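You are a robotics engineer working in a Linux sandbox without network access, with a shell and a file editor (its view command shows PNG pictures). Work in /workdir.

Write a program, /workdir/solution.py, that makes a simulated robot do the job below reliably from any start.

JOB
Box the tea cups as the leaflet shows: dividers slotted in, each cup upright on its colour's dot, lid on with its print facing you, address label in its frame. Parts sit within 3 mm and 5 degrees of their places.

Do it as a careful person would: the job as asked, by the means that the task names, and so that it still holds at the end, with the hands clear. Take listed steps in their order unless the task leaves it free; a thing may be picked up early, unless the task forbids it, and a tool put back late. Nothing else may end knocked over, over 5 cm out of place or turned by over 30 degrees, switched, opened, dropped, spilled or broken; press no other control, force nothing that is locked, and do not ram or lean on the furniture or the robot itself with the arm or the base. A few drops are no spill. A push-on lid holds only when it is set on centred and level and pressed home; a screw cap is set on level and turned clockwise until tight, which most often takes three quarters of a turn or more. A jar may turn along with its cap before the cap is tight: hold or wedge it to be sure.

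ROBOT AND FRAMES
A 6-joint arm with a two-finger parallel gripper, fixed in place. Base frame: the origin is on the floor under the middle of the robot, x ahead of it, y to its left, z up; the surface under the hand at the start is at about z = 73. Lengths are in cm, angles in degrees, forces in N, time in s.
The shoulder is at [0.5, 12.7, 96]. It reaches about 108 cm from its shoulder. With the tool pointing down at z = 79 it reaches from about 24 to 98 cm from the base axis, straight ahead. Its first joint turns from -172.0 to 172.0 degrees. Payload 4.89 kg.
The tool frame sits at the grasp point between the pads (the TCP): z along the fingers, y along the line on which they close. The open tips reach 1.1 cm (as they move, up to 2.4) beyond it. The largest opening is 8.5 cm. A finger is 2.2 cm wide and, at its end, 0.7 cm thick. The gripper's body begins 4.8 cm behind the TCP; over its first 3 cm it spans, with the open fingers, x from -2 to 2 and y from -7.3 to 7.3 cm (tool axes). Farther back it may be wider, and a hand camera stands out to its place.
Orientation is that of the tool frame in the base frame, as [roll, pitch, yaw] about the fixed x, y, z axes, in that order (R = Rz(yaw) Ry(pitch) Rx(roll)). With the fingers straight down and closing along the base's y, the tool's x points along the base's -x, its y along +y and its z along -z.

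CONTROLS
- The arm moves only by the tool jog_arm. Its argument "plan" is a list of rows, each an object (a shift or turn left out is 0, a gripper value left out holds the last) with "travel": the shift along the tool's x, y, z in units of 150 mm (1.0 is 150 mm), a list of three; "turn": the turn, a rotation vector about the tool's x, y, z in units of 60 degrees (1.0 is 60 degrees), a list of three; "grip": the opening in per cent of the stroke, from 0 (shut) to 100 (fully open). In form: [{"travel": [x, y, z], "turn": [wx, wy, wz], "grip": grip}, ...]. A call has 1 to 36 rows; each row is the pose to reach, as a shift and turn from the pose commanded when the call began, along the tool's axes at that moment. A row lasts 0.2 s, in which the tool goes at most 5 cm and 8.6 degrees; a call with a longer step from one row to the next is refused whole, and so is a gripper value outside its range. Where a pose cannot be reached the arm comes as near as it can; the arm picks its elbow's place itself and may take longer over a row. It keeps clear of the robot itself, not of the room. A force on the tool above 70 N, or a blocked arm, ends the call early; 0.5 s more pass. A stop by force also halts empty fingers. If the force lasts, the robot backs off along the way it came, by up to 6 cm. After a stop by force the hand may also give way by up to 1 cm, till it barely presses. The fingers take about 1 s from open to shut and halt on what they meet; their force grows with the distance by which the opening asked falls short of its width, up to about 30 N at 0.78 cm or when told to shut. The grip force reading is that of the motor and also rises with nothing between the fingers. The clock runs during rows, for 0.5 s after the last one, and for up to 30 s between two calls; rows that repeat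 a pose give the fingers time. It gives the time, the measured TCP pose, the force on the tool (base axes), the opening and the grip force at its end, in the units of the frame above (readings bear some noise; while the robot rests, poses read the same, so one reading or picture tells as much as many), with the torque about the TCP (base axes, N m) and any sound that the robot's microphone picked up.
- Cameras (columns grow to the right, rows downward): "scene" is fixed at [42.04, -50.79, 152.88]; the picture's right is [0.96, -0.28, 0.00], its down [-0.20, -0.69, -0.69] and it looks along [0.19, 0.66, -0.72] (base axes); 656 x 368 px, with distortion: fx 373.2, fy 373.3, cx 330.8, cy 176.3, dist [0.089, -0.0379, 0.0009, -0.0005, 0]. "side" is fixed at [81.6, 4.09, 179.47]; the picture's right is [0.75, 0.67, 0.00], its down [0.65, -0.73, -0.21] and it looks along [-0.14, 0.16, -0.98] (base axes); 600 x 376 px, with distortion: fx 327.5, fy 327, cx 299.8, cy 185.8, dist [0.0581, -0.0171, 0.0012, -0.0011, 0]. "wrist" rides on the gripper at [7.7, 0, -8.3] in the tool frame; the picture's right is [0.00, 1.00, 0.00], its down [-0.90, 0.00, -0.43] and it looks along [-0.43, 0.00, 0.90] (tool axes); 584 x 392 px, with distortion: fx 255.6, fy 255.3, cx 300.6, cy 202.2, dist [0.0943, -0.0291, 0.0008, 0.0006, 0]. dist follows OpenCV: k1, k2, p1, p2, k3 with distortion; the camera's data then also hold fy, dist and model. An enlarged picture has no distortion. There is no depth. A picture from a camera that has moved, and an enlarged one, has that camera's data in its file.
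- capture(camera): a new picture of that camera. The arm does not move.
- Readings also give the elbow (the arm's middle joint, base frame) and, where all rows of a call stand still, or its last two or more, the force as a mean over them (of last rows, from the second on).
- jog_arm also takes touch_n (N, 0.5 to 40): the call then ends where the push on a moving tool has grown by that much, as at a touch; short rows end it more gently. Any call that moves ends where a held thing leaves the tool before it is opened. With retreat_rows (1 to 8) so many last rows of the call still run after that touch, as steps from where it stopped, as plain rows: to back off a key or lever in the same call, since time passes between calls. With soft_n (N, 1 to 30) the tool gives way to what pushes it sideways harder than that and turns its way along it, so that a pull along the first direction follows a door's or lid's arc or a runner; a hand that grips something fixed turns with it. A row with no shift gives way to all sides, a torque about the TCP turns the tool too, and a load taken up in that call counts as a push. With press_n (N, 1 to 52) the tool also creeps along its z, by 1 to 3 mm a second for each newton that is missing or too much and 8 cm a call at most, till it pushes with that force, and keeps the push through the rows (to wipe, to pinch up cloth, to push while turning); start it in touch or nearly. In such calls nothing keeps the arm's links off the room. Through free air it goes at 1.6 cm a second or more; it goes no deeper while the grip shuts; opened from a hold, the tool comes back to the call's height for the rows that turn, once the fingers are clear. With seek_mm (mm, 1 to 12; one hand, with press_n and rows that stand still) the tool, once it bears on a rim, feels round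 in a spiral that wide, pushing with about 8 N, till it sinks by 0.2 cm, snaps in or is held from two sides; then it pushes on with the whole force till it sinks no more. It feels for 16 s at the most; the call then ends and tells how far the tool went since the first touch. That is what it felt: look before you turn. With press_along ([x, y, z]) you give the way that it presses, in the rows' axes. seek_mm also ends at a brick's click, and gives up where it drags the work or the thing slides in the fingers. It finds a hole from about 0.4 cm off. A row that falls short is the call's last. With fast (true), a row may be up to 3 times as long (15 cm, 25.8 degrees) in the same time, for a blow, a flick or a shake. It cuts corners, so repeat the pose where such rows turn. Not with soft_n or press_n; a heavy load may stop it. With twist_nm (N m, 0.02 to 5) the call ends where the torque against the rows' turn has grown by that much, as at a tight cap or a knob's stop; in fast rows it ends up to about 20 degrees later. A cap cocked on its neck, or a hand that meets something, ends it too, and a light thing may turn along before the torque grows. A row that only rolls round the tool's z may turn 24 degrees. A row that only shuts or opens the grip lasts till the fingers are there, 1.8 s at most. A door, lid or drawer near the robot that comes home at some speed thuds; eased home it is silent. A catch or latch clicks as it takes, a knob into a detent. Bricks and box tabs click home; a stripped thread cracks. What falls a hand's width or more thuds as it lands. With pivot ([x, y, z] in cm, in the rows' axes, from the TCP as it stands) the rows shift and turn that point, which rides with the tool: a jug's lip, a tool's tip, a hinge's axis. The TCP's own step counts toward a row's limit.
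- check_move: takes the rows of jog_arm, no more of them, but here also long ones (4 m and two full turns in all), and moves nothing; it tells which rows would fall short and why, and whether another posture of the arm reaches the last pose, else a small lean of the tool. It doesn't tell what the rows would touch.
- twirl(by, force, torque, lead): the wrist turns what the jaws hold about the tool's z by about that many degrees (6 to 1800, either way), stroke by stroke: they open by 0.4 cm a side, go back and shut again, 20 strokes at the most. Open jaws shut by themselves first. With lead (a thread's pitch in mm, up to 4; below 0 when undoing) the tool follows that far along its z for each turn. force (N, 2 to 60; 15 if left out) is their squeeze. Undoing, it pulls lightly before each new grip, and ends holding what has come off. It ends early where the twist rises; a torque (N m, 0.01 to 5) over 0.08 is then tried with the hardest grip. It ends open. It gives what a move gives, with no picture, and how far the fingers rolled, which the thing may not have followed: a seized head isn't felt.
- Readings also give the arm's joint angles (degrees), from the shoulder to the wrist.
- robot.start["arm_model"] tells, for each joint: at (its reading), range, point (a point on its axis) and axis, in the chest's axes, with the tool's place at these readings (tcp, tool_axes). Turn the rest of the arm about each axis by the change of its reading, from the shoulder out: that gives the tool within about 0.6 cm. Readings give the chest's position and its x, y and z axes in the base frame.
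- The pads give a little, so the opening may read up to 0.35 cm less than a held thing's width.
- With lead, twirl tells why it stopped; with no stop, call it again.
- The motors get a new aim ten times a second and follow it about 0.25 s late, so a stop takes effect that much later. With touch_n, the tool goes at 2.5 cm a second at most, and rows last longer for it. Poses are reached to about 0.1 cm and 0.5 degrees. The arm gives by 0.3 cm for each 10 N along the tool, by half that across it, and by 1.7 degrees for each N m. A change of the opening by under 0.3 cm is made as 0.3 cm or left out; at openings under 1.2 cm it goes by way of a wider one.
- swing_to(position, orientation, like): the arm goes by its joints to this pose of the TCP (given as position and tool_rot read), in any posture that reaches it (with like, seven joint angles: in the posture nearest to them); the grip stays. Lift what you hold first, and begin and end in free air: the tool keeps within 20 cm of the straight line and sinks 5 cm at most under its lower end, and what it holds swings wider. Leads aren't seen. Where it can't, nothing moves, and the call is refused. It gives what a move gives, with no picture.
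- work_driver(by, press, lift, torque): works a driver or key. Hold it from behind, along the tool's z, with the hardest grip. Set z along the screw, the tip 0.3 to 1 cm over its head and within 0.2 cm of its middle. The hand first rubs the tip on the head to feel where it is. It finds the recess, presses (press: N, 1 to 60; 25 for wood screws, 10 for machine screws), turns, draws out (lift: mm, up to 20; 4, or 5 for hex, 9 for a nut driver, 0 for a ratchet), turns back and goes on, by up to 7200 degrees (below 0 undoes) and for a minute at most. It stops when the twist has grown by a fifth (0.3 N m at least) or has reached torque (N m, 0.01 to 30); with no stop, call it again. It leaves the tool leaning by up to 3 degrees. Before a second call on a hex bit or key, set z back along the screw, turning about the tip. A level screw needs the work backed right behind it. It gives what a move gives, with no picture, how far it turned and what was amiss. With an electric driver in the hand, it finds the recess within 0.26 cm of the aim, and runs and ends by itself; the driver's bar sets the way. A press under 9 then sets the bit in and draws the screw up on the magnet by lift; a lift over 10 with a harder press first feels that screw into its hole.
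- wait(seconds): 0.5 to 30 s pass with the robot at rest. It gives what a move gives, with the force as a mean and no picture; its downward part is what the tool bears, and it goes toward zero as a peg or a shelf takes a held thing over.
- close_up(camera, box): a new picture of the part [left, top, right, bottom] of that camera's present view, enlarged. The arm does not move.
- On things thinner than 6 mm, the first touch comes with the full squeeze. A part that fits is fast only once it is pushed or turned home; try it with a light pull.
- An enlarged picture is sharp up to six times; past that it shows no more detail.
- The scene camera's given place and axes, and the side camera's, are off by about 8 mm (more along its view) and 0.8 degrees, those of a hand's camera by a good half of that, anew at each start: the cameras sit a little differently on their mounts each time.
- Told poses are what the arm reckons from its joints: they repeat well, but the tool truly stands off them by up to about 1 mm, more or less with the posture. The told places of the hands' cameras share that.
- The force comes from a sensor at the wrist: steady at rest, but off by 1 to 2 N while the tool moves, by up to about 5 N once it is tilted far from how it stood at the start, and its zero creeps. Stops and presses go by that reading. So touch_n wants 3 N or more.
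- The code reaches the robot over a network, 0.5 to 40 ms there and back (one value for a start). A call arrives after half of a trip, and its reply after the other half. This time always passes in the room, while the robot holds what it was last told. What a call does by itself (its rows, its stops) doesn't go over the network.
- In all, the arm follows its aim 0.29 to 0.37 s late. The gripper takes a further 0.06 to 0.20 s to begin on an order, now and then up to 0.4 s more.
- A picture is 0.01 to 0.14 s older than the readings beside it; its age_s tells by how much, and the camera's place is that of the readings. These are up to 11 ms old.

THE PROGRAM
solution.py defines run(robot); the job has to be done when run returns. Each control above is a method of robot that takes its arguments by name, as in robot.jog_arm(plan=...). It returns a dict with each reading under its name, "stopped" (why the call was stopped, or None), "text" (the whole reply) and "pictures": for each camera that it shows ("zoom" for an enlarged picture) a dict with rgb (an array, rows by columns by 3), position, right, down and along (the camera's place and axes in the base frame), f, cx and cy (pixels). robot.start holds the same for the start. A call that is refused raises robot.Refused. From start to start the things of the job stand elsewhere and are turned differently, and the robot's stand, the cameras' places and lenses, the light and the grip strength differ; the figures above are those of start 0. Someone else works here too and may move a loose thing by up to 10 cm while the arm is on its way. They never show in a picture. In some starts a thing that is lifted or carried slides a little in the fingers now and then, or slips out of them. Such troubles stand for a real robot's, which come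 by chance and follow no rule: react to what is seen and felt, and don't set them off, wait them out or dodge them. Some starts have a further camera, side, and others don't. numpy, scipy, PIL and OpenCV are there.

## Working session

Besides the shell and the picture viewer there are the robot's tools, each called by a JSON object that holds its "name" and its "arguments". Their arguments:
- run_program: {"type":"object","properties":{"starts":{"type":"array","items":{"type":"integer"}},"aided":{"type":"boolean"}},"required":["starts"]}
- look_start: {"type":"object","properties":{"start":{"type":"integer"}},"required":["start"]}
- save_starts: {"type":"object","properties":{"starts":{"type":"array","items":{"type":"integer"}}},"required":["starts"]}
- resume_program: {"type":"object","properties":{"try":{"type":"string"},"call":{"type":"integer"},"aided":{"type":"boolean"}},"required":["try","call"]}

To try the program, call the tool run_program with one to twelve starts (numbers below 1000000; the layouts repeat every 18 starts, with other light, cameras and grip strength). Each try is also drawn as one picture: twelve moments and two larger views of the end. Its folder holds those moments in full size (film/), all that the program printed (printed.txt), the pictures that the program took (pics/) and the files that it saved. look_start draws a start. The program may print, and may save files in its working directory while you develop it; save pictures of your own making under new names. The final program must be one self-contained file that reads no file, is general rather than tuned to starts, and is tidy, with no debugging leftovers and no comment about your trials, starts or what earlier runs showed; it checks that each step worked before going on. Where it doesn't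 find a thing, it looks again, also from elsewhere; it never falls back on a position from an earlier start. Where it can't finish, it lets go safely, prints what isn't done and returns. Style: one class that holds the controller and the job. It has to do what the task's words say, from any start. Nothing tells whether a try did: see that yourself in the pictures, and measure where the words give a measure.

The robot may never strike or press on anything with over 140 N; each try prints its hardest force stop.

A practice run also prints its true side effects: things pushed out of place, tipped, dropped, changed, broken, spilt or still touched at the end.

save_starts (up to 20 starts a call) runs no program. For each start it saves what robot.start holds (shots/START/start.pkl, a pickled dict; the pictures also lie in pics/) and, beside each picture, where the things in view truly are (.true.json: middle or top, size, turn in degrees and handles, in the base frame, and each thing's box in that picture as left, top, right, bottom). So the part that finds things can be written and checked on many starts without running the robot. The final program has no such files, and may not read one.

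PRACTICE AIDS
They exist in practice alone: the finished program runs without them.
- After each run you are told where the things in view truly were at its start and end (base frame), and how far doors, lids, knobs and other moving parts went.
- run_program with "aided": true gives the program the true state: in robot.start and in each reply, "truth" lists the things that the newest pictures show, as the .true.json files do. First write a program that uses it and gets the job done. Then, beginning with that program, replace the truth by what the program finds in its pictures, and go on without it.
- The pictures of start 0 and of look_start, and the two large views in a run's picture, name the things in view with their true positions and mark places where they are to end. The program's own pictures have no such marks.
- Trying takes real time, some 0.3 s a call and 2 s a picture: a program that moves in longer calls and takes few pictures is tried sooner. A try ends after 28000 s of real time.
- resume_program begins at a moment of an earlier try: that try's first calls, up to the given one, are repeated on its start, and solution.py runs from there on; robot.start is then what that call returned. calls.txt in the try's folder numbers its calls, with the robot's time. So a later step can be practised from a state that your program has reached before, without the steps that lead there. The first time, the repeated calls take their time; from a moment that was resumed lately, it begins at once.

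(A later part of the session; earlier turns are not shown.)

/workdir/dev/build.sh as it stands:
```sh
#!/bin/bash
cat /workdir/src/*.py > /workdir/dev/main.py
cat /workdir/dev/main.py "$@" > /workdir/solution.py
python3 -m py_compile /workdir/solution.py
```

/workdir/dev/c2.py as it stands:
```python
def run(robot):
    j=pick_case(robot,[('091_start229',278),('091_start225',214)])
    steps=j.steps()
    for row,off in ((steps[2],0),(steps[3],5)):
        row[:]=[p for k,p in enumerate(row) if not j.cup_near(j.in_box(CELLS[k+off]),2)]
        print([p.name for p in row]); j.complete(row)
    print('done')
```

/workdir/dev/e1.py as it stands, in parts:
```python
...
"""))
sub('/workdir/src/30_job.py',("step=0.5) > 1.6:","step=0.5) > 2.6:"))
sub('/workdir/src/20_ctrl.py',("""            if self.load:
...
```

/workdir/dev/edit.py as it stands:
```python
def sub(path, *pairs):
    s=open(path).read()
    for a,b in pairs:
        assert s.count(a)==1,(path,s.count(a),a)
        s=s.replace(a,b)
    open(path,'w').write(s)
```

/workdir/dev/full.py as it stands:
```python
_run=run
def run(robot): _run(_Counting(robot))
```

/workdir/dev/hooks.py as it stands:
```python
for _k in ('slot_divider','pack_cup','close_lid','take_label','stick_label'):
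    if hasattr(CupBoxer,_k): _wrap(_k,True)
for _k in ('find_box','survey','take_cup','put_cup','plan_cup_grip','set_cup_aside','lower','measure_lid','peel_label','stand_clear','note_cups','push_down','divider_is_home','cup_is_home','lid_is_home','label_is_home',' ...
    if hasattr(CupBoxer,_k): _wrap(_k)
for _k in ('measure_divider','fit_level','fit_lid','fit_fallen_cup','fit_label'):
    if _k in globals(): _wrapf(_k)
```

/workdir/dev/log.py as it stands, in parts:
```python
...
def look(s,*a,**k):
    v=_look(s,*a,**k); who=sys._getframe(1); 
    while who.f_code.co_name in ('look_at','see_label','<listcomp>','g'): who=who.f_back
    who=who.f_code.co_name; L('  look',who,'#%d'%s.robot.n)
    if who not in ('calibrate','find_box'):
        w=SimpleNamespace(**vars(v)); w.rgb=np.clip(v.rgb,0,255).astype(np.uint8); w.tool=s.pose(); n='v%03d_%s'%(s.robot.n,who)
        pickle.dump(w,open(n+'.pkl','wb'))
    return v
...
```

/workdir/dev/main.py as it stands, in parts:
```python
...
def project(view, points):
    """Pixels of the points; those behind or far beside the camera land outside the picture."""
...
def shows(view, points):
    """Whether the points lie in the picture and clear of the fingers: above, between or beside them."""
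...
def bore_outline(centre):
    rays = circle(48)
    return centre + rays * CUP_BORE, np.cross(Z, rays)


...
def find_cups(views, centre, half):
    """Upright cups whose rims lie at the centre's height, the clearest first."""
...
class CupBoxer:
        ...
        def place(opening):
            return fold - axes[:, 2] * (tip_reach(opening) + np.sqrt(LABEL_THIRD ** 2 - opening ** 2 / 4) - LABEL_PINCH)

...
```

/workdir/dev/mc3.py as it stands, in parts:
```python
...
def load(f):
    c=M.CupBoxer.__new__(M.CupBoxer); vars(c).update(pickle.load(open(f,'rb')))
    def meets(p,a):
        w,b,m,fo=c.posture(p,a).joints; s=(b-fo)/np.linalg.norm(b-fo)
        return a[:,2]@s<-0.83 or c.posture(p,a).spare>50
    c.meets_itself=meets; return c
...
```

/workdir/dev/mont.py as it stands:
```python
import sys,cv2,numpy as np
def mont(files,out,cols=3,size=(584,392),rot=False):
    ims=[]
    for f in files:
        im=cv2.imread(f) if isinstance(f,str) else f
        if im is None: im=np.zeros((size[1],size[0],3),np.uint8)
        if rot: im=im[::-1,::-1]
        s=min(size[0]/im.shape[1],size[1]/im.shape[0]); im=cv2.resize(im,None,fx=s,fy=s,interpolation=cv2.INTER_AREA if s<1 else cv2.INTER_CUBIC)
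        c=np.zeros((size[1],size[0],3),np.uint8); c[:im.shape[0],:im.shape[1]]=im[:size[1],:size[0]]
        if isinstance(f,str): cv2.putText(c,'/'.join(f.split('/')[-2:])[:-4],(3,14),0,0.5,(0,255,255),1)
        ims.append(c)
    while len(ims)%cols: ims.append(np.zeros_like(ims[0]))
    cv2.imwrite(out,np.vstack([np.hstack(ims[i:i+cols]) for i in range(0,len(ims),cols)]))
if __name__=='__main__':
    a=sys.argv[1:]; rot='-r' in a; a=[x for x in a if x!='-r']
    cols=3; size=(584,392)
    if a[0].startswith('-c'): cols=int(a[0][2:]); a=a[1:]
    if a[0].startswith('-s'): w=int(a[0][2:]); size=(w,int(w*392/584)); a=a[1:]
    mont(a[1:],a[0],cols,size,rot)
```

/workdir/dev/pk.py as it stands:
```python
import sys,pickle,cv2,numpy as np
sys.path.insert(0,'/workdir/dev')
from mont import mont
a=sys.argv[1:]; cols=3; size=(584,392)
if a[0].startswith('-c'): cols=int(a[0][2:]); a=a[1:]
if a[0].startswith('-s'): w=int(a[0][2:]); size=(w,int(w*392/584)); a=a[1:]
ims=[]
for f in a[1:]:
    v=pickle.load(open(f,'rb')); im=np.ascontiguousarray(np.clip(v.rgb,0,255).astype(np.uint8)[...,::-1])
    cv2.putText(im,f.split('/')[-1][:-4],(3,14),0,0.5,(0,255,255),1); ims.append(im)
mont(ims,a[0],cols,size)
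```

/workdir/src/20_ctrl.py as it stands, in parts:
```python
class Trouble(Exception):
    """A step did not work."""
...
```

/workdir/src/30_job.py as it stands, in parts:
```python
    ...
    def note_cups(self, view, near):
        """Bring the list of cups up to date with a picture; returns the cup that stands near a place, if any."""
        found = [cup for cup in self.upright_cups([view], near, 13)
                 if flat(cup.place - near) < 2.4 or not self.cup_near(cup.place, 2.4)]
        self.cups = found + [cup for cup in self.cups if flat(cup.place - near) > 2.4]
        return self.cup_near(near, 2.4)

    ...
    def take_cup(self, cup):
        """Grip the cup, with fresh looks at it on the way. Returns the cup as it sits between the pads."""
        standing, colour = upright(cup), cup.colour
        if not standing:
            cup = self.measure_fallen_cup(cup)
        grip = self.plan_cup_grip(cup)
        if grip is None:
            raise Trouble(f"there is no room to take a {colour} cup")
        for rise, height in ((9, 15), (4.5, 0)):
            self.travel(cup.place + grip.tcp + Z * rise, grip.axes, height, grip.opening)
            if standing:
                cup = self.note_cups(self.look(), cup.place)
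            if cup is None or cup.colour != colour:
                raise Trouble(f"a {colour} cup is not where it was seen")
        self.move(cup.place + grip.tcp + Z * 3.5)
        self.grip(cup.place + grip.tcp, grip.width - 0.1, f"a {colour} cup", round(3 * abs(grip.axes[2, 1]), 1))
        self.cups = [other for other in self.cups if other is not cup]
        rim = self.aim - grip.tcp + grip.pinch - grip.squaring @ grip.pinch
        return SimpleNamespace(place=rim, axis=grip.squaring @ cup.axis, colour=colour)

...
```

```bash
cd /workdir && grep -v "look survey\|   < {" runs/092_start229/log.txt | cut -c1-200 | awk '!/^    #/ || n++<400' | grep -v "8.51 0" | head -120; ls runs/092_start229/*take_cup*
```

```text
> pack_cup 5 #278
> take_cup {place=[96.17, 54.22, 79.03] axis=[0.0, 0.0, 1.0] colour=white share=0.61} #278
> plan_cup_grip {place=[96.17, 54.22, 79.03] axis=[0.0, 0.0, 1.0] colour=white share=0.61} #278
< plan_cup_grip {axes=R[147.0, -13.0, 108.0] pinch=[-0.0, -0.0, -1.53] tcp=[-0.79, -0.59, -0.11] width=4.20 opening=6.00 cost=6.46 squaring=R[6.0, -31.0, -2.0]}
    #283 t 620.3 11  [95.35, 53.59, 87.86] [147.3, -12.7, 107.9] F [-0.2, -0.1, -1.2] M [0.03, -0.16, -0.02] o 6.0 0.0 
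  look take_cup #284
> note_cups view [96.17, 54.22, 79.03] #284
!! take_cup a white cup is not where it was seen
!! pack_cup a white cup is not where it was seen
> stand_clear #284
    #285 t 621.4 2  [95.37, 53.6, 88.77] [147.3, -12.7, 107.9] F [-1.1, -0.3, -1.6] M [0.1, -0.28, -0.07] o 6.0 0.0 
> cup_is_home 5 #285
    #286 t 625.6 18  [75.07, 17.22, 85.34] [-179.9, -0.1, -180.0] F [-0.7, -0.3, -0.3] M [0.07, -0.15, 0.01] o 6.0 0.0 
    #287 t 627.3 3  [75.07, 17.22, 85.34] [-179.9, -0.1, -180.0] F [-0.7, -0.34, -0.24] M [0.07, -0.14, 0.0] o 8.47 0.1 
  look cup_is_home #288
> note_cups view [75.03, 17.18, 80.33] #288
< cup_is_home False
> survey #288
    #289 t 630.4 12  [63.85, -3.0, 106.03] [179.8, -7.9, -179.8] F [-0.2, 0.1, -0.3] M [-0.01, -0.05, -0.03] o 8.47 0.0 
    #291 t 632.5 7  [63.83, 16.97, 106.06] [-179.9, -7.9, -179.9] F [-0.3, -0.8, -0.7] M [0.11, -0.05, -0.02] o 8.47 0.1 
    #293 t 634.6 7  [63.77, 36.99, 105.97] [-179.9, -7.9, -179.9] F [-0.2, -0.8, -0.7] M [0.11, -0.04, -0.01] o 8.47 0.1 
    #295 t 636.7 7  [63.81, 56.98, 106.0] [180.0, -8.2, -179.9] F [-0.5, 0.0, 0.0] M [0.0, -0.08, -0.03] o 8.47 0.0 
    #297 t 638.4 5  [76.27, 55.36, 104.42] [179.9, 11.7, -179.9] F [-0.8, -0.4, -0.6] M [0.03, -0.17, 0.01] o 8.47 0.0 
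    #299 t 640.5 7  [82.69, 36.8, 105.61] [-179.9, 2.1, -179.9] F [-0.5, 0.0, -0.4] M [0.01, -0.08, -0.01] o 8.47 0.0 
    #301 t 642.8 8  [84.26, 16.19, 105.98] [-179.9, -7.8, -180.0] F [-0.2, 0.5, -0.2] M [-0.05, -0.05, 0.0] o 8.47 0.0 
    #303 t 644.9 7  [85.9, -3.01, 106.05] [179.9, -8.1, 180.0] F [0.2, -0.2, -0.4] M [0.05, 0.01, -0.03] o 8.47 0.0 
  = fit_fallen_cup None
> pack_cup 5 #304
> take_cup {place=[96.07, 54.11, 79.03] axis=[0.0, 0.0, 1.0] colour=white share=0.60} #304
> plan_cup_grip {place=[96.07, 54.11, 79.03] axis=[0.0, 0.0, 1.0] colour=white share=0.60} #304
< plan_cup_grip {axes=R[147.0, -13.0, 108.0] pinch=[-0.0, -0.0, -1.53] tcp=[-0.79, -0.59, -0.11] width=4.20 opening=6.00 cost=6.46 squaring=R[6.0, -31.0, -2.0]}
    #309 t 674.6 21  [95.37, 53.5, 87.89] [147.3, -12.7, 107.8] F [-0.4, 0.1, -0.9] M [0.01, -0.15, -0.04] o 6.0 0.1 
  look take_cup #310
> note_cups view [96.07, 54.11, 79.03] #310
!! take_cup a white cup is not where it was seen
!! pack_cup a white cup is not where it was seen
> stand_clear #310
    #311 t 675.7 2  [95.36, 53.52, 88.84] [147.3, -12.7, 107.8] F [-0.9, 0.3, -1.3] M [-0.01, -0.24, -0.1] o 6.0 0.1 
> cup_is_home 5 #311
    #312 t 679.7 17  [75.04, 17.15, 85.34] [-179.9, 0.0, 179.7] F [-0.8, -0.1, -0.3] M [0.02, -0.13, 0.0] o 6.0 0.1 
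    #313 t 681.6 3  [75.04, 17.15, 85.34] [-179.9, 0.1, 179.7] F [-0.72, -0.04, -0.39] M [0.01, -0.1, -0.01] o 8.47 0.0 
  look cup_is_home #314
> note_cups view [75.03, 17.18, 80.33] #314
< cup_is_home False
> survey #314
    #315 t 685.5 16  [54.71, -13.01, 111.91] [-180.0, -8.1, 179.9] F [-0.2, 0.1, -0.6] M [-0.01, -0.02, 0.01] o 8.47 0.0 
    #317 t 687.6 7  [54.76, 6.97, 111.91] [-179.9, -8.0, 179.9] F [-0.6, 0.0, 0.2] M [0.0, -0.12, -0.01] o 8.47 0.1 
    #319 t 689.7 7  [54.77, 27.04, 111.92] [-179.9, -8.0, 179.9] F [-0.4, -0.2, 0.1] M [0.04, -0.08, -0.02] o 8.47 0.1 
    #321 t 692.0 7  [54.7, 46.95, 111.94] [-180.0, -8.0, 179.9] F [-0.1, -0.4, -0.5] M [0.08, -0.03, -0.01] o 8.47 0.1 
    #323 t 694.0 7  [51.19, 66.16, 111.76] [180.0, -3.2, 179.9] F [0.1, -0.4, -0.8] M [0.07, -0.02, -0.01] o 8.47 0.1 
    #325 t 695.7 5  [61.46, 66.2, 109.77] [180.0, 11.9, 179.9] F [0.2, -0.5, -0.3] M [0.03, -0.01, 0.01] o 8.47 0.0 
    #327 t 698.0 8  [70.65, 46.83, 111.75] [179.8, -2.9, -179.8] F [-0.3, 0.0, -0.2] M [0.01, -0.05, -0.02] o 8.47 0.0 
    #329 t 700.1 7  [73.74, 27.0, 111.98] [180.0, -7.7, -179.7] F [-0.6, 0.2, -0.3] M [-0.01, -0.08, 0.0] o 8.47 0.1 
    #331 t 702.2 7  [73.81, 7.02, 111.96] [180.0, -7.8, -179.7] F [-0.4, 0.3, -0.3] M [-0.03, -0.05, 0.0] o 8.47 0.0 
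    #333 t 704.3 7  [73.73, -13.03, 112.01] [179.8, -8.2, 179.8] F [-0.7, 0.4, -0.4] M [-0.03, -0.09, 0.0] o 8.47 0.1 
    #335 t 706.0 5  [86.83, -12.97, 111.28] [-180.0, 1.8, -179.9] F [-0.2, -0.4, -0.2] M [0.06, -0.05, 0.03] o 8.47 0.1 
    #337 t 708.1 7  [86.89, 6.91, 111.31] [-179.9, 1.9, -179.9] F [-0.8, -0.1, -0.1] M [0.02, -0.13, -0.01] o 8.47 0.0 
    #339 t 710.1 7  [83.99, 26.06, 111.22] [-179.9, 2.0, -179.9] F [-0.2, 0.0, -0.3] M [-0.01, -0.06, 0.0] o 8.47 0.1 
    #341 t 712.5 8  [80.33, 46.48, 109.64] [179.9, 12.1, 179.9] F [-0.2, 0.0, -0.7] M [-0.03, -0.1, 0.0] o 8.47 0.1 
    #343 t 714.8 8  [72.48, 66.05, 105.35] [-179.9, 27.1, 179.9] F [-0.5, 0.2, -0.7] M [-0.05, -0.18, -0.01] o 8.47 0.1 
> pack_cup 5 #344
> take_cup {place=[96.02, 54.07, 79.03] axis=[0.0, 0.0, 1.0] colour=white share=0.48} #344
> plan_cup_grip {place=[96.02, 54.07, 79.03] axis=[0.0, 0.0, 1.0] colour=white share=0.48} #344
< plan_cup_grip {axes=R[148.0, -8.0, 110.0] pinch=[-0.0, -0.0, -1.51] tcp=[-0.79, -0.52, -0.06] width=4.20 opening=6.00 cost=6.42 squaring=R[9.0, -31.0, -3.0]}
    #347 t 749.1 13  [95.03, 53.4, 87.91] [147.8, -8.6, 110.2] F [-0.5, -0.2, -1.1] M [0.03, -0.15, -0.01] o 6.0 0.1 
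  look take_cup #348
> note_cups view [96.02, 54.07, 79.03] #348
< note_cups {place=[96.15, 54.15, 79.03] axis=[0.0, 0.0, 1.0] colour=white share=0.95}
    #349 t 750.4 3  [95.41, 53.62, 83.48] [147.7, -8.5, 110.3] F [-0.1, 0.1, -1.1] M [0.01, -0.13, -0.01] o 6.0 0.0 
  look take_cup #350
> note_cups view [96.15, 54.15, 79.03] #350
< note_cups {place=[96.17, 54.11, 79.03] axis=[0.0, 0.0, 1.0] colour=white share=0.79}
    #351 t 751.8 3  [95.39, 53.61, 82.48] [147.7, -8.5, 110.3] F [-0.3, -0.3, -0.6] M [0.01, -0.11, 0.01] o 6.0 0.0 
> lower [95.37, 53.58, 78.97] #351
    #352 t 754.0 8 {'touch_n': 5} [95.39, 53.59, 78.98] [147.7, -8.5, 110.3] F [-0.3, -0.4, -1.6] M [0.06, -0.18, 0.04] o 6.0 0.0 
< lower 0.01
    #353 t 756.3 3  [95.37, 53.58, 79.56] [147.5, -8.6, 110.4] F [-1.51, -1.06, 4.3] M [-0.04, 0.01, -0.03] o 4.64 32.0 
    #354 t 758.1 6  [95.36, 53.6, 79.99] [147.7, -8.6, 110.3] F [-1.2, -0.5, -0.3] M [0.03, -0.15, -0.05] o 4.29 26.9 
< take_cup {place=[95.38, 53.92, 79.82] axis=[-0.51, -0.14, 0.85] colour=white}
> set_cup_aside {place=[95.38, 53.92, 79.82] axis=[-0.51, -0.14, 0.85] colour=white} #354
> put_cup {place=[95.38, 53.92, 79.82] axis=[-0.51, -0.14, 0.85] colour=white} [80.72, 47.53, 79.03] R[-9.0, 31.0, -3.0] #354
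    #355 t 764.4 28  [80.79, 47.23, 88.26] [-180.0, -9.8, 104.8] F [0.0, 0.4, -1.3] M [-0.01, 0.01, -0.01] o 4.15 31.7 
> lower [80.8, 47.24, 78.93] #355
    #356 t 768.6 19 {'touch_n': 4} [80.82, 47.24, 80.42] [179.9, -9.8, 104.8] F [0.1, 0.1, -0.4] M [0.05, -0.02, 0.0] o 4.15 31.6 stopped in row 18: the force on the tool changed by as much as was ask
< lower 1.49
    #357 t 770.2 3  [80.82, 47.24, 80.42] [179.9, -9.8, 104.8] F [-0.1, -0.28, -1.17] M [0.06, 0.01, 0.01] o 5.97 0.2 
    #358 t 771.7 4  [80.86, 47.24, 84.88] [179.9, -9.8, 104.8] F [-0.1, -0.2, -1.3] M [0.07, 0.01, -0.02] o 5.97 0.0 
> take_cup {place=[80.72, 47.53, 79.03] axis=[0.0, -0.0, 1.0] colour=white} #358
> plan_cup_grip {place=[80.72, 47.53, 79.03] axis=[0.0, -0.0, 1.0] colour=white} #358
< plan_cup_grip {axes=R[180.0, 0.0, 135.0] pinch=[-0.0, 0.0, -0.9] tcp=[-0.0, 0.0, 0.33] width=4.20 opening=6.00 cost=0.00 squaring=R[-0.0, 0.0, 0.0]}
    #359 t 774.8 6  [80.71, 47.52, 88.36] [179.8, -0.1, 135.1] F [0.0, 0.1, -0.8] M [0.0, -0.03, -0.02] o 5.97 0.1 
  look take_cup #360
> note_cups view [80.72, 47.53, 79.03] #360
< note_cups {place=[79.75, 47.53, 79.03] axis=[0.0, 0.0, 1.0] colour=white share=1.00}
    #361 t 776.1 3  [79.76, 47.52, 83.87] [179.8, -0.1, 135.0] F [-0.7, -0.4, -0.1] M [0.06, -0.11, 0.0] o 5.97 0.1 
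  look take_cup #362
> note_cups view [79.75, 47.53, 79.03] #362
< note_cups {place=[79.76, 47.55, 79.03] axis=[0.0, 0.0, 1.0] colour=white share=0.98}
    #363 t 777.4 3  [79.79, 47.59, 82.86] [179.8, -0.1, 135.0] F [0.0, 0.1, 0.2] M [-0.01, -0.02, 0.02] o 5.97 0.1 
> lower [79.76, 47.55, 79.36] #363
    #364 t 779.7 8 {'touch_n': 5} [79.78, 47.59, 79.33] [179.8, -0.2, 135.0] F [-0.1, -0.3, -0.9] M [0.05, -0.03, -0.01] o 5.97 0.0 
< lower -0.03
    #365 t 781.5 3  [79.77, 47.58, 79.32] [179.8, -0.1, 135.0] F [-0.18, -0.45, -0.51] M [0.08, -0.02, -0.01] o 4.12 34.0 
< take_cup {place=[79.76, 47.55, 79.03] axis=[0.0, 0.0, 1.0] colour=white}
> put_cup {place=[79.76, 47.55, 79.03] axis=[0.0, 0.0, 1.0] colour=white} [75.03, 17.18, 80.33] R[0.0, 0.0, -0.0] #365
    #366 t 789.4 36  [75.88, 22.09, 88.42] [179.9, -0.2, 135.0] F [-0.2, -0.1, -1.4] M [0.04, -0.03, 0.01] o 4.12 33.2 
    #367 t 791.2 6  [75.14, 17.2, 88.43] [179.9, -0.2, 135.0] F [0.4, 0.3, -1.0] M [-0.03, 0.06, -0.01] o 4.12 33.1 
> lower [75.03, 17.18, 80.36] #367
    #368 t 795.5 17 {'touch_n': 4} [75.09, 17.18, 80.55] [179.9, -0.2, 135.0] F [0.3, -0.8, 0.1] M [0.13, 0.02, 0.01] o 4.12 33.1 stopped in row 17: the force on the tool changed by as much as was ask
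< lower 0.19
    #369 t 797.2 3  [75.08, 17.18, 80.55] [179.9, -0.2, 135.0] F [0.24, -0.55, -0.18] M [0.11, 0.02, 0.01] o 4.93 0.0 
    #370 t 798.6 4  [75.12, 17.16, 85.01] [179.9, -0.2, 135.0] F [0.2, 0.3, -0.8] M [-0.04, 0.04, -0.01] o 4.93 0.1 
> cup_is_home 5 #370
    #371 t 800.5 3  [75.12, 17.16, 85.01] [179.9, -0.2, 135.0] F [0.2, 0.33, -0.7] M [-0.05, 0.03, -0.01] o 8.53 0.0 
  look cup_is_home #372
> note_cups view [75.03, 17.18, 80.33] #372
< note_cups {place=[75.08, 17.21, 80.33] axis=[0.0, 0.0, 1.0] colour=white share=0.98}
< cup_is_home True
runs/092_start229/v284_take_cup.pkl
runs/092_start229/v310_take_cup.pkl
runs/092_start229/v348_take_cup.pkl
runs/092_start229/v350_take_cup.pkl
runs/092_start229/v360_take_cup.pkl
runs/092_start229/v362_take_cup.pkl
```

```bash
cd /workdir && python3 dev/pk.py -c3 -s584 v/m.png runs/092_start229/v284_take_cup.pkl runs/092_start229/v310_take_cup.pkl runs/092_start229/v348_take_cup.pkl && cat > dev/d229.py <<'E'
import sys,pickle,numpy as np
sys.path.insert(0,'/workdir/dev')
import main as M
for n in (284,310,348,350):
    v=pickle.load(open(f'/workdir/runs/092_start229/v{n}_take_cup.pkl','rb'))
    v.rgb=np.asarray(v.rgb,np.float32)
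    P=np.array([96.15,54.15,79.03])
    print(n,M.project(v,P),M.shows(v,M.bore_outline(P)[0]).mean(),[(k.place.round(2),k.share) for k in M.find_cups([v],P,13)])
E
python3 dev/d229.py; sed -n 352,385p dev/main.py
```

```text
284 [247.79624069 232.63877988] 0.7916666666666666 []
310 [248.01618066 231.3763141 ] 0.8333333333333334 []
348 [252.18762993 222.09287309] 0.9166666666666666 [(array([96.15, 54.15, 79.03]), np.float64(0.9545454545454546))]
350 [273.72806981 246.98982862] 1.0 [(array([96.16, 54.11, 79.03]), np.float64(0.7916666666666666))]
    logs = ndimage.gaussian_filter(light(rgb), (0.8, 0.8, 0))
    slopes = np.gradient(logs, axis=0) + 1j * np.gradient(logs, axis=1)
    return np.sum(slopes ** 2, -1) / (np.sum(np.abs(slopes) ** 2, -1) + 0.04 ** 2)


def blend(views, grid, feature, margin=0.0):
    """A feature of the pictures on a level grid, averaged over the views; the steepest and least glaring count most."""
    total, seen = 0.0, 1e-4
    step = grid[1, 0, 0] - grid[0, 0, 0]
    for view in views:
        rgb = sample(view, grid)
        clear = ndimage.uniform_filter(np.float32(shows(view, grid)), 2 * int(margin / step) + 1, mode="nearest") > 0.9
        glare = ndimage.uniform_filter(np.float32(rgb.max(-1) > 240), int(4 / step))
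        steepness = (view.place[2] - grid[0, 0, 2]) / np.linalg.norm(grid - view.place, axis=-1)
        weight = clear * steepness ** 3 * (1.05 - glare) ** 2
        total, seen = total + weight * feature(rgb), seen + weight
    return total / seen


def radii(radius, step):
    """Offsets of a square kernel as complex numbers."""
    ticks = np.arange(-int(radius / step) - 1, int(radius / step) + 2) * step
    return ticks[:, None] + 1j * ticks[None, :]


def mean_over(mask):
    return mask / np.sum(mask)


def match(grid, radius, yaws, *layers):
    """Slide a turning template over the grid. A layer is a feature map and its weights at (along, across).

    An edge field counts as 1 on edges across the yaw and -1 on edges along it.
    Returns the best score at each place and the yaw that gave it.
```

View /workdir/v/m.png

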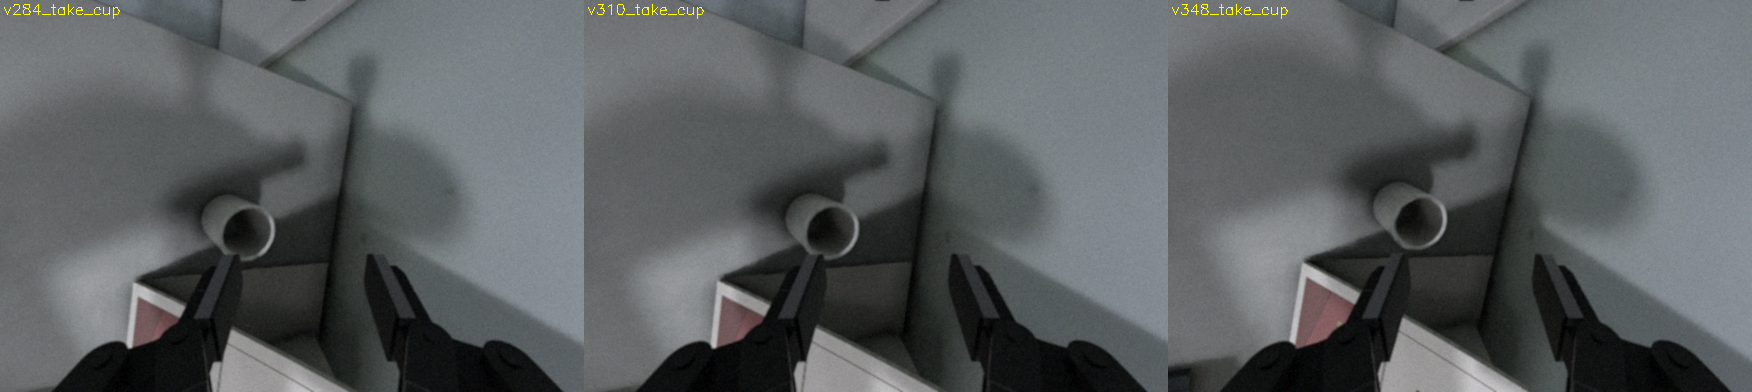

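```bash
cd /workdir && cat > dev/e2.py <<'E'
from edit import sub
sub('/workdir/src/30_job.py',
("""            if standing:
                cup = self.note_cups(self.look(), cup.place)
            if cup is None or cup.colour != colour:
                raise Trouble(f"a {colour} cup is not where it was seen")
""","""            seen = self.note_cups(self.look(), cup.place) if standing else cup
            cup = seen or cup
        if seen is None or seen.colour != colour:
            raise Trouble(f"a {colour} cup is not where it was seen")
"""))
E
cd dev && python3 e2.py && cd .. && dev/build.sh dev/log.py dev/util.py dev/c2.py
```

```text
(no output)
```

{"name": "resume_program", "arguments": {"try": "091_start229", "call": 278}}

```text
start 229: the program ran to its end; ended at 770 s after 118 calls; force stops 0; side effects: none; picture: runs/093_start229/film.png
truly, at the start (base frame, cm): long divider middle [60.0, 33.0, 75.5], turned -90.0 degrees; short divider middle [72.5, 3.0, 75.5], turned -90.0 degrees; short divider middle [77.0, 3.0, 75.5], turned -90.0 degrees; short divider middle [81.5, 3.0, 75.5], turned -90.0 degrees; short divider middle [86.0, 3.0, 75.5], turned -90.0 degrees; blue tea cup middle [53.0, 35.6, 76.1], turned 82.0 degrees; green tea cup middle [62.9, 53.8, 76.1], turned 4.0 degrees; yellow tea cup middle [63.3, 65.1, 76.1], turned -143.0 degrees; red tea cup middle [66.7, 23.3, 76.1], turned -90.0 degrees; white tea cup middle [90.3, 57.6, 76.1], turned 87.0 degrees; yellow tea cup middle [66.4, 34.2, 76.1], turned 175.0 degrees; red tea cup middle [72.8, 54.0, 76.1], turned 115.0 degrees; white tea cup middle [64.5, 45.8, 76.1], turned 158.0 degrees; blue tea cup middle [83.5, 51.4, 76.1], turned -178.0 degrees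; green tea cup middle [55.6, 50.4, 76.1], turned 129.0 degrees; gift box lid middle [62.0, 0.9, 77.8], turned -82.0 degrees
truly, at the end (base frame, cm): long divider middle [77.5, 27.0, 76.2], turned -90.0 degrees; short divider middle [77.5, 29.4, 76.2], turned 179.0 degrees; short divider middle [77.5, 34.3, 76.2], turned 180.0 degrees; short divider middle [77.5, 19.6, 76.2], turned 180.0 degrees; short divider middle [77.5, 24.6, 76.2], turned 180.0 degrees; blue tea cup middle [79.9, 22.2, 77.3], turned 86.0 degrees; green tea cup middle [75.0, 31.9, 77.3], turned 4.0 degrees; yellow tea cup middle [75.0, 27.1, 77.3], turned -143.0 degrees; red tea cup middle [79.9, 31.9, 77.3], turned -100.0 degrees; white tea cup middle [75.0, 17.3, 77.3], turned 161.0 degrees; yellow tea cup middle [79.9, 36.8, 77.3], turned 170.0 degrees; red tea cup middle [74.9, 22.2, 77.3], turned 115.0 degrees; white tea cup middle [79.9, 27.0, 77.3], turned 159.0 degrees; blue tea cup middle [75.0, 36.8, 77.3], turned -172.0 degrees; green tea cup middle [79.9, 17.3, 77.3], turned 130.0 degrees; gift box lid middle [62.0, 0.9, 77.8], turned -82.0 degrees
[]
['cup 6 (white)']
!! put_cup #303 a white cup slipped out of the fingers
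!! not home cup_is_home #307
done
```

{"name": "resume_program", "arguments": {"try": "091_start225", "call": 214}}

```text
start 225: the program ran to its end; ended at 790 s after 173 calls; force stops 0; side effects: none; picture: runs/094_start225/film.png
truly, at the start (base frame, cm): long divider middle [55.0, 23.0, 75.5], turned -90.0 degrees; short divider middle [67.5, -7.0, 75.5], turned -90.0 degrees; short divider middle [72.0, -7.0, 75.5], turned -90.0 degrees; short divider middle [76.5, -7.0, 75.5], turned -90.0 degrees; short divider middle [81.0, -7.0, 75.5], turned -90.0 degrees; blue tea cup middle [60.3, 38.1, 76.1], turned -29.0 degrees; green tea cup middle [70.0, 45.4, 76.1], turned -101.0 degrees; yellow tea cup middle [50.2, 51.5, 76.1], turned -130.0 degrees; red tea cup middle [48.7, 42.9, 76.1], turned 105.0 degrees; white tea cup middle [78.1, 48.7, 76.1], turned 99.0 degrees; yellow tea cup middle [78.5, 39.0, 76.1], turned 132.0 degrees; red tea cup middle [64.3, 55.8, 76.1], turned 40.0 degrees; white tea cup middle [94.4, 47.0, 76.1], turned 145.0 degrees; blue tea cup middle [61.7, 28.9, 76.1], turned -38.0 degrees; green tea cup middle [62.8, 47.0, 76.1], turned 101.0 degrees; gift box lid middle [56.1, -6.4, 77.8], turned -94.0 degrees
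truly, at the end (base frame, cm): long divider middle [72.5, 16.9, 76.2], turned -90.0 degrees; short divider middle [72.5, 9.6, 76.2], turned 0.0 degrees; short divider middle [72.5, 19.4, 76.2], turned 0.0 degrees; short divider middle [72.5, 24.3, 76.2], turned 0.0 degrees; short divider middle [72.5, 14.5, 76.2], turned 0.0 degrees; blue tea cup middle [70.1, 26.7, 77.3], turned -29.0 degrees; green tea cup middle [70.0, 22.0, 77.3], turned -101.0 degrees; yellow tea cup middle [75.0, 26.8, 77.3], turned -130.0 degrees; red tea cup middle [74.9, 21.9, 77.3], turned 100.0 degrees; white tea cup middle [75.0, 17.0, 77.3], turned 99.0 degrees; yellow tea cup middle [70.1, 16.9, 77.3], turned 90.0 degrees; red tea cup middle [70.1, 12.1, 77.3], turned 39.0 degrees; white tea cup middle [70.1, 7.2, 77.3], turned 145.0 degrees; blue tea cup middle [75.0, 12.1, 77.3], turned -47.0 degrees; green tea cup middle [74.9, 7.1, 77.3], turned 100.0 degrees; gift box lid middle [56.1, -6.4, 77.8], turned -94.0 degrees
[]
['cup 6 (white)', 'cup 7 (red)', 'cup 8 (yellow)', 'cup 9 (green)', 'cup 10 (blue)']
!! put_cup #262 a yellow cup slipped out of the fingers
!! not home cup_is_home #266
done
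```

```bash
cd /workdir && grep -v "look survey\|   < {" runs/093_start229/log.txt | cut -c1-190 | grep -v "8.5[0-9] 0\|8.4[0-9] 0" | head -64
```

```text
> pack_cup 5 #278
> take_cup {place=[96.17, 54.22, 79.03] axis=[0.0, 0.0, 1.0] colour=white share=0.61} #278
> plan_cup_grip {place=[96.17, 54.22, 79.03] axis=[0.0, 0.0, 1.0] colour=white share=0.61} #278
< plan_cup_grip {axes=R[147.0, -13.0, 108.0] pinch=[-0.0, -0.0, -1.53] tcp=[-0.79, -0.59, -0.11] width=4.20 opening=6.00 cost=6.46 squaring=R[6.0, -31.0, -2.0]}
    #283 t 620.3 11  [95.33, 53.68, 87.83] [147.4, -12.6, 108.1] F [-0.5, 0.0, -1.0] M [0.0, -0.17, -0.04] o 6.0 0.0 
  look take_cup #284
> note_cups view [96.17, 54.22, 79.03] #284
    #285 t 621.6 3  [95.38, 53.6, 83.33] [147.3, -12.6, 108.1] F [-0.4, -0.1, -1.7] M [0.06, -0.19, -0.02] o 6.0 0.1 
  look take_cup #286
> note_cups view [96.17, 54.22, 79.03] #286
< note_cups {place=[96.13, 54.12, 79.03] axis=[0.0, 0.0, 1.0] colour=white share=0.85}
    #287 t 622.8 2  [95.32, 53.52, 82.41] [147.3, -12.6, 108.1] F [-0.8, 0.5, -1.3] M [-0.03, -0.22, -0.06] o 6.0 0.2 
> lower [95.34, 53.53, 78.92] #287
    #288 t 624.8 7 {'touch_n': 5} [95.39, 53.51, 78.93] [147.3, -12.6, 108.1] F [-0.2, -0.3, -1.4] M [0.06, -0.15, 0.01] o 6.0 0.1 
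< lower 0.01
    #289 t 626.4 3  [95.38, 53.51, 79.42] [147.1, -12.7, 108.2] F [-1.79, -0.62, 3.16] M [-0.07, -0.09, -0.06] o 4.76 29.5 
    #290 t 628.3 6  [95.36, 53.5, 79.96] [147.3, -12.7, 108.2] F [-1.3, -0.6, 1.2] M [0.03, -0.19, -0.04] o 4.23 33.4 
< take_cup {place=[95.36, 53.95, 79.84] axis=[-0.52, -0.09, 0.85] colour=white}
> set_cup_aside {place=[95.36, 53.95, 79.84] axis=[-0.52, -0.09, 0.85] colour=white} #290
> put_cup {place=[95.36, 53.95, 79.84] axis=[-0.52, -0.09, 0.85] colour=white} [80.72, 47.53, 79.03] R[-6.0, 31.0, -2.0] #290
    #291 t 634.6 28  [80.8, 47.15, 88.16] [-179.8, -15.0, 99.8] F [-0.1, -0.1, -2.4] M [0.09, -0.02, 0.01] o 4.15 30.7 
> lower [80.8, 47.09, 78.87] #291
    #292 t 638.7 19 {'touch_n': 4} [80.77, 47.16, 80.27] [-179.8, -15.1, 99.8] F [-0.6, 0.5, -0.8] M [0.01, -0.14, -0.03] o 4.15 30.7 stopped in row 18: the force on the tool changed by as m
< lower 1.40
    #293 t 640.4 3  [80.77, 47.16, 80.27] [-179.8, -15.1, 99.8] F [-0.86, 0.03, -1.19] M [0.05, -0.12, -0.02] o 5.92 0.1 
    #294 t 641.8 4  [80.8, 47.18, 84.79] [-179.9, -15.0, 99.8] F [-0.7, 0.2, -0.8] M [-0.01, -0.11, -0.05] o 5.92 0.1 
> take_cup {place=[80.72, 47.53, 79.03] axis=[0.0, 0.0, 1.0] colour=white} #294
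> plan_cup_grip {place=[80.72, 47.53, 79.03] axis=[0.0, 0.0, 1.0] colour=white} #294
< plan_cup_grip {axes=R[180.0, 0.0, 135.0] pinch=[-0.0, -0.0, -0.9] tcp=[-0.0, -0.0, 0.33] width=4.20 opening=6.00 cost=0.00 squaring=R[0.0, 0.0, -0.0]}
    #295 t 645.2 7  [80.74, 47.49, 88.35] [179.9, -0.2, 135.2] F [0.1, -0.4, -0.1] M [0.08, -0.01, -0.01] o 5.92 0.0 
  look take_cup #296
> note_cups view [80.72, 47.53, 79.03] #296
< note_cups {place=[79.73, 48.1, 79.03] axis=[0.0, 0.0, 1.0] colour=white share=0.98}
    #297 t 646.5 3  [79.71, 48.13, 83.81] [179.9, -0.2, 135.2] F [0.1, -0.7, -0.4] M [0.11, -0.02, 0.01] o 5.92 0.0 
  look take_cup #298
> note_cups view [79.73, 48.1, 79.03] #298
< note_cups {place=[79.73, 48.12, 79.03] axis=[0.0, 0.0, 1.0] colour=white share=0.94}
    #299 t 647.6 2  [79.71, 48.11, 82.82] [179.9, -0.2, 135.2] F [-0.1, 0.3, -0.6] M [-0.04, -0.05, -0.01] o 5.92 0.1 
> lower [79.73, 48.12, 79.36] #299
    #300 t 649.7 7 {'touch_n': 5} [79.71, 48.12, 79.32] [179.9, -0.2, 135.2] F [-0.5, -0.2, 0.2] M [0.02, -0.07, 0.0] o 5.92 0.1 
< lower -0.04
    #301 t 651.5 3  [79.7, 48.12, 79.34] [179.9, -0.2, 135.2] F [-0.33, -0.41, 0.35] M [0.05, -0.03, 0.0] o 4.03 32.9 
< take_cup {place=[79.73, 48.12, 79.03] axis=[-0.0, -0.0, 1.0] colour=white}
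> put_cup {place=[79.73, 48.12, 79.03] axis=[-0.0, -0.0, 1.0] colour=white} [75.03, 17.18, 80.33] R[0.0, 0.0, -0.0] #301
    #302 t 654.7 36  [79.44, 46.05, 88.49] [179.9, -0.1, 135.2] F [0.0, 0.1, -0.2] M [-0.01, -0.02, -0.02] o 0.12 1.0 stopped in row 13: the held thing left the tool; the commanded pose is n
    #303 t 655.9 3  [79.44, 46.06, 88.48] [179.9, -0.1, 135.2] F [0.06, 0.21, -0.17] M [-0.04, -0.01, -0.02] o 0.0 26.4 
!! put_cup a white cup slipped out of the fingers
!! pack_cup a white cup slipped out of the fingers
> stand_clear #303
    #304 t 657.0 2  [79.43, 46.04, 88.78] [179.9, -0.1, 135.2] F [-0.7, 0.4, -0.6] M [-0.06, -0.13, -0.03] o 0.0 26.8 
> cup_is_home 5 #304
    #305 t 660.0 12  [75.06, 17.2, 85.29] [179.8, 0.0, 179.9] F [-0.1, -0.3, -0.3] M [0.06, -0.05, 0.01] o 0.0 26.4 
  look cup_is_home #307
> note_cups view [75.03, 17.18, 80.33] #307
< cup_is_home False
> survey #307
  = fit_fallen_cup {place=[69.6, 44.97, 74.94] axis=[-0.95, -0.3, 0.04] colour=white}
  = fit_fallen_cup None
> pack_cup 5 #323
> take_cup {place=[69.6, 44.97, 74.94] axis=[-0.95, -0.3, 0.04] colour=white} #323
> measure_fallen_cup {place=[69.6, 44.97, 74.94] axis=[-0.95, -0.3, 0.04] colour=white} #323
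  look measure_fallen_cup #325
  look measure_fallen_cup #327
  look measure_fallen_cup #329
```

```bash
cd /workdir && dev/build.sh && python3 dev/lint.py; cp -r src dev/src_094; dev/build.sh dev/log.py dev/full.py
```

```text
unused fn run
unread fields []
no doc __init__ 10
```

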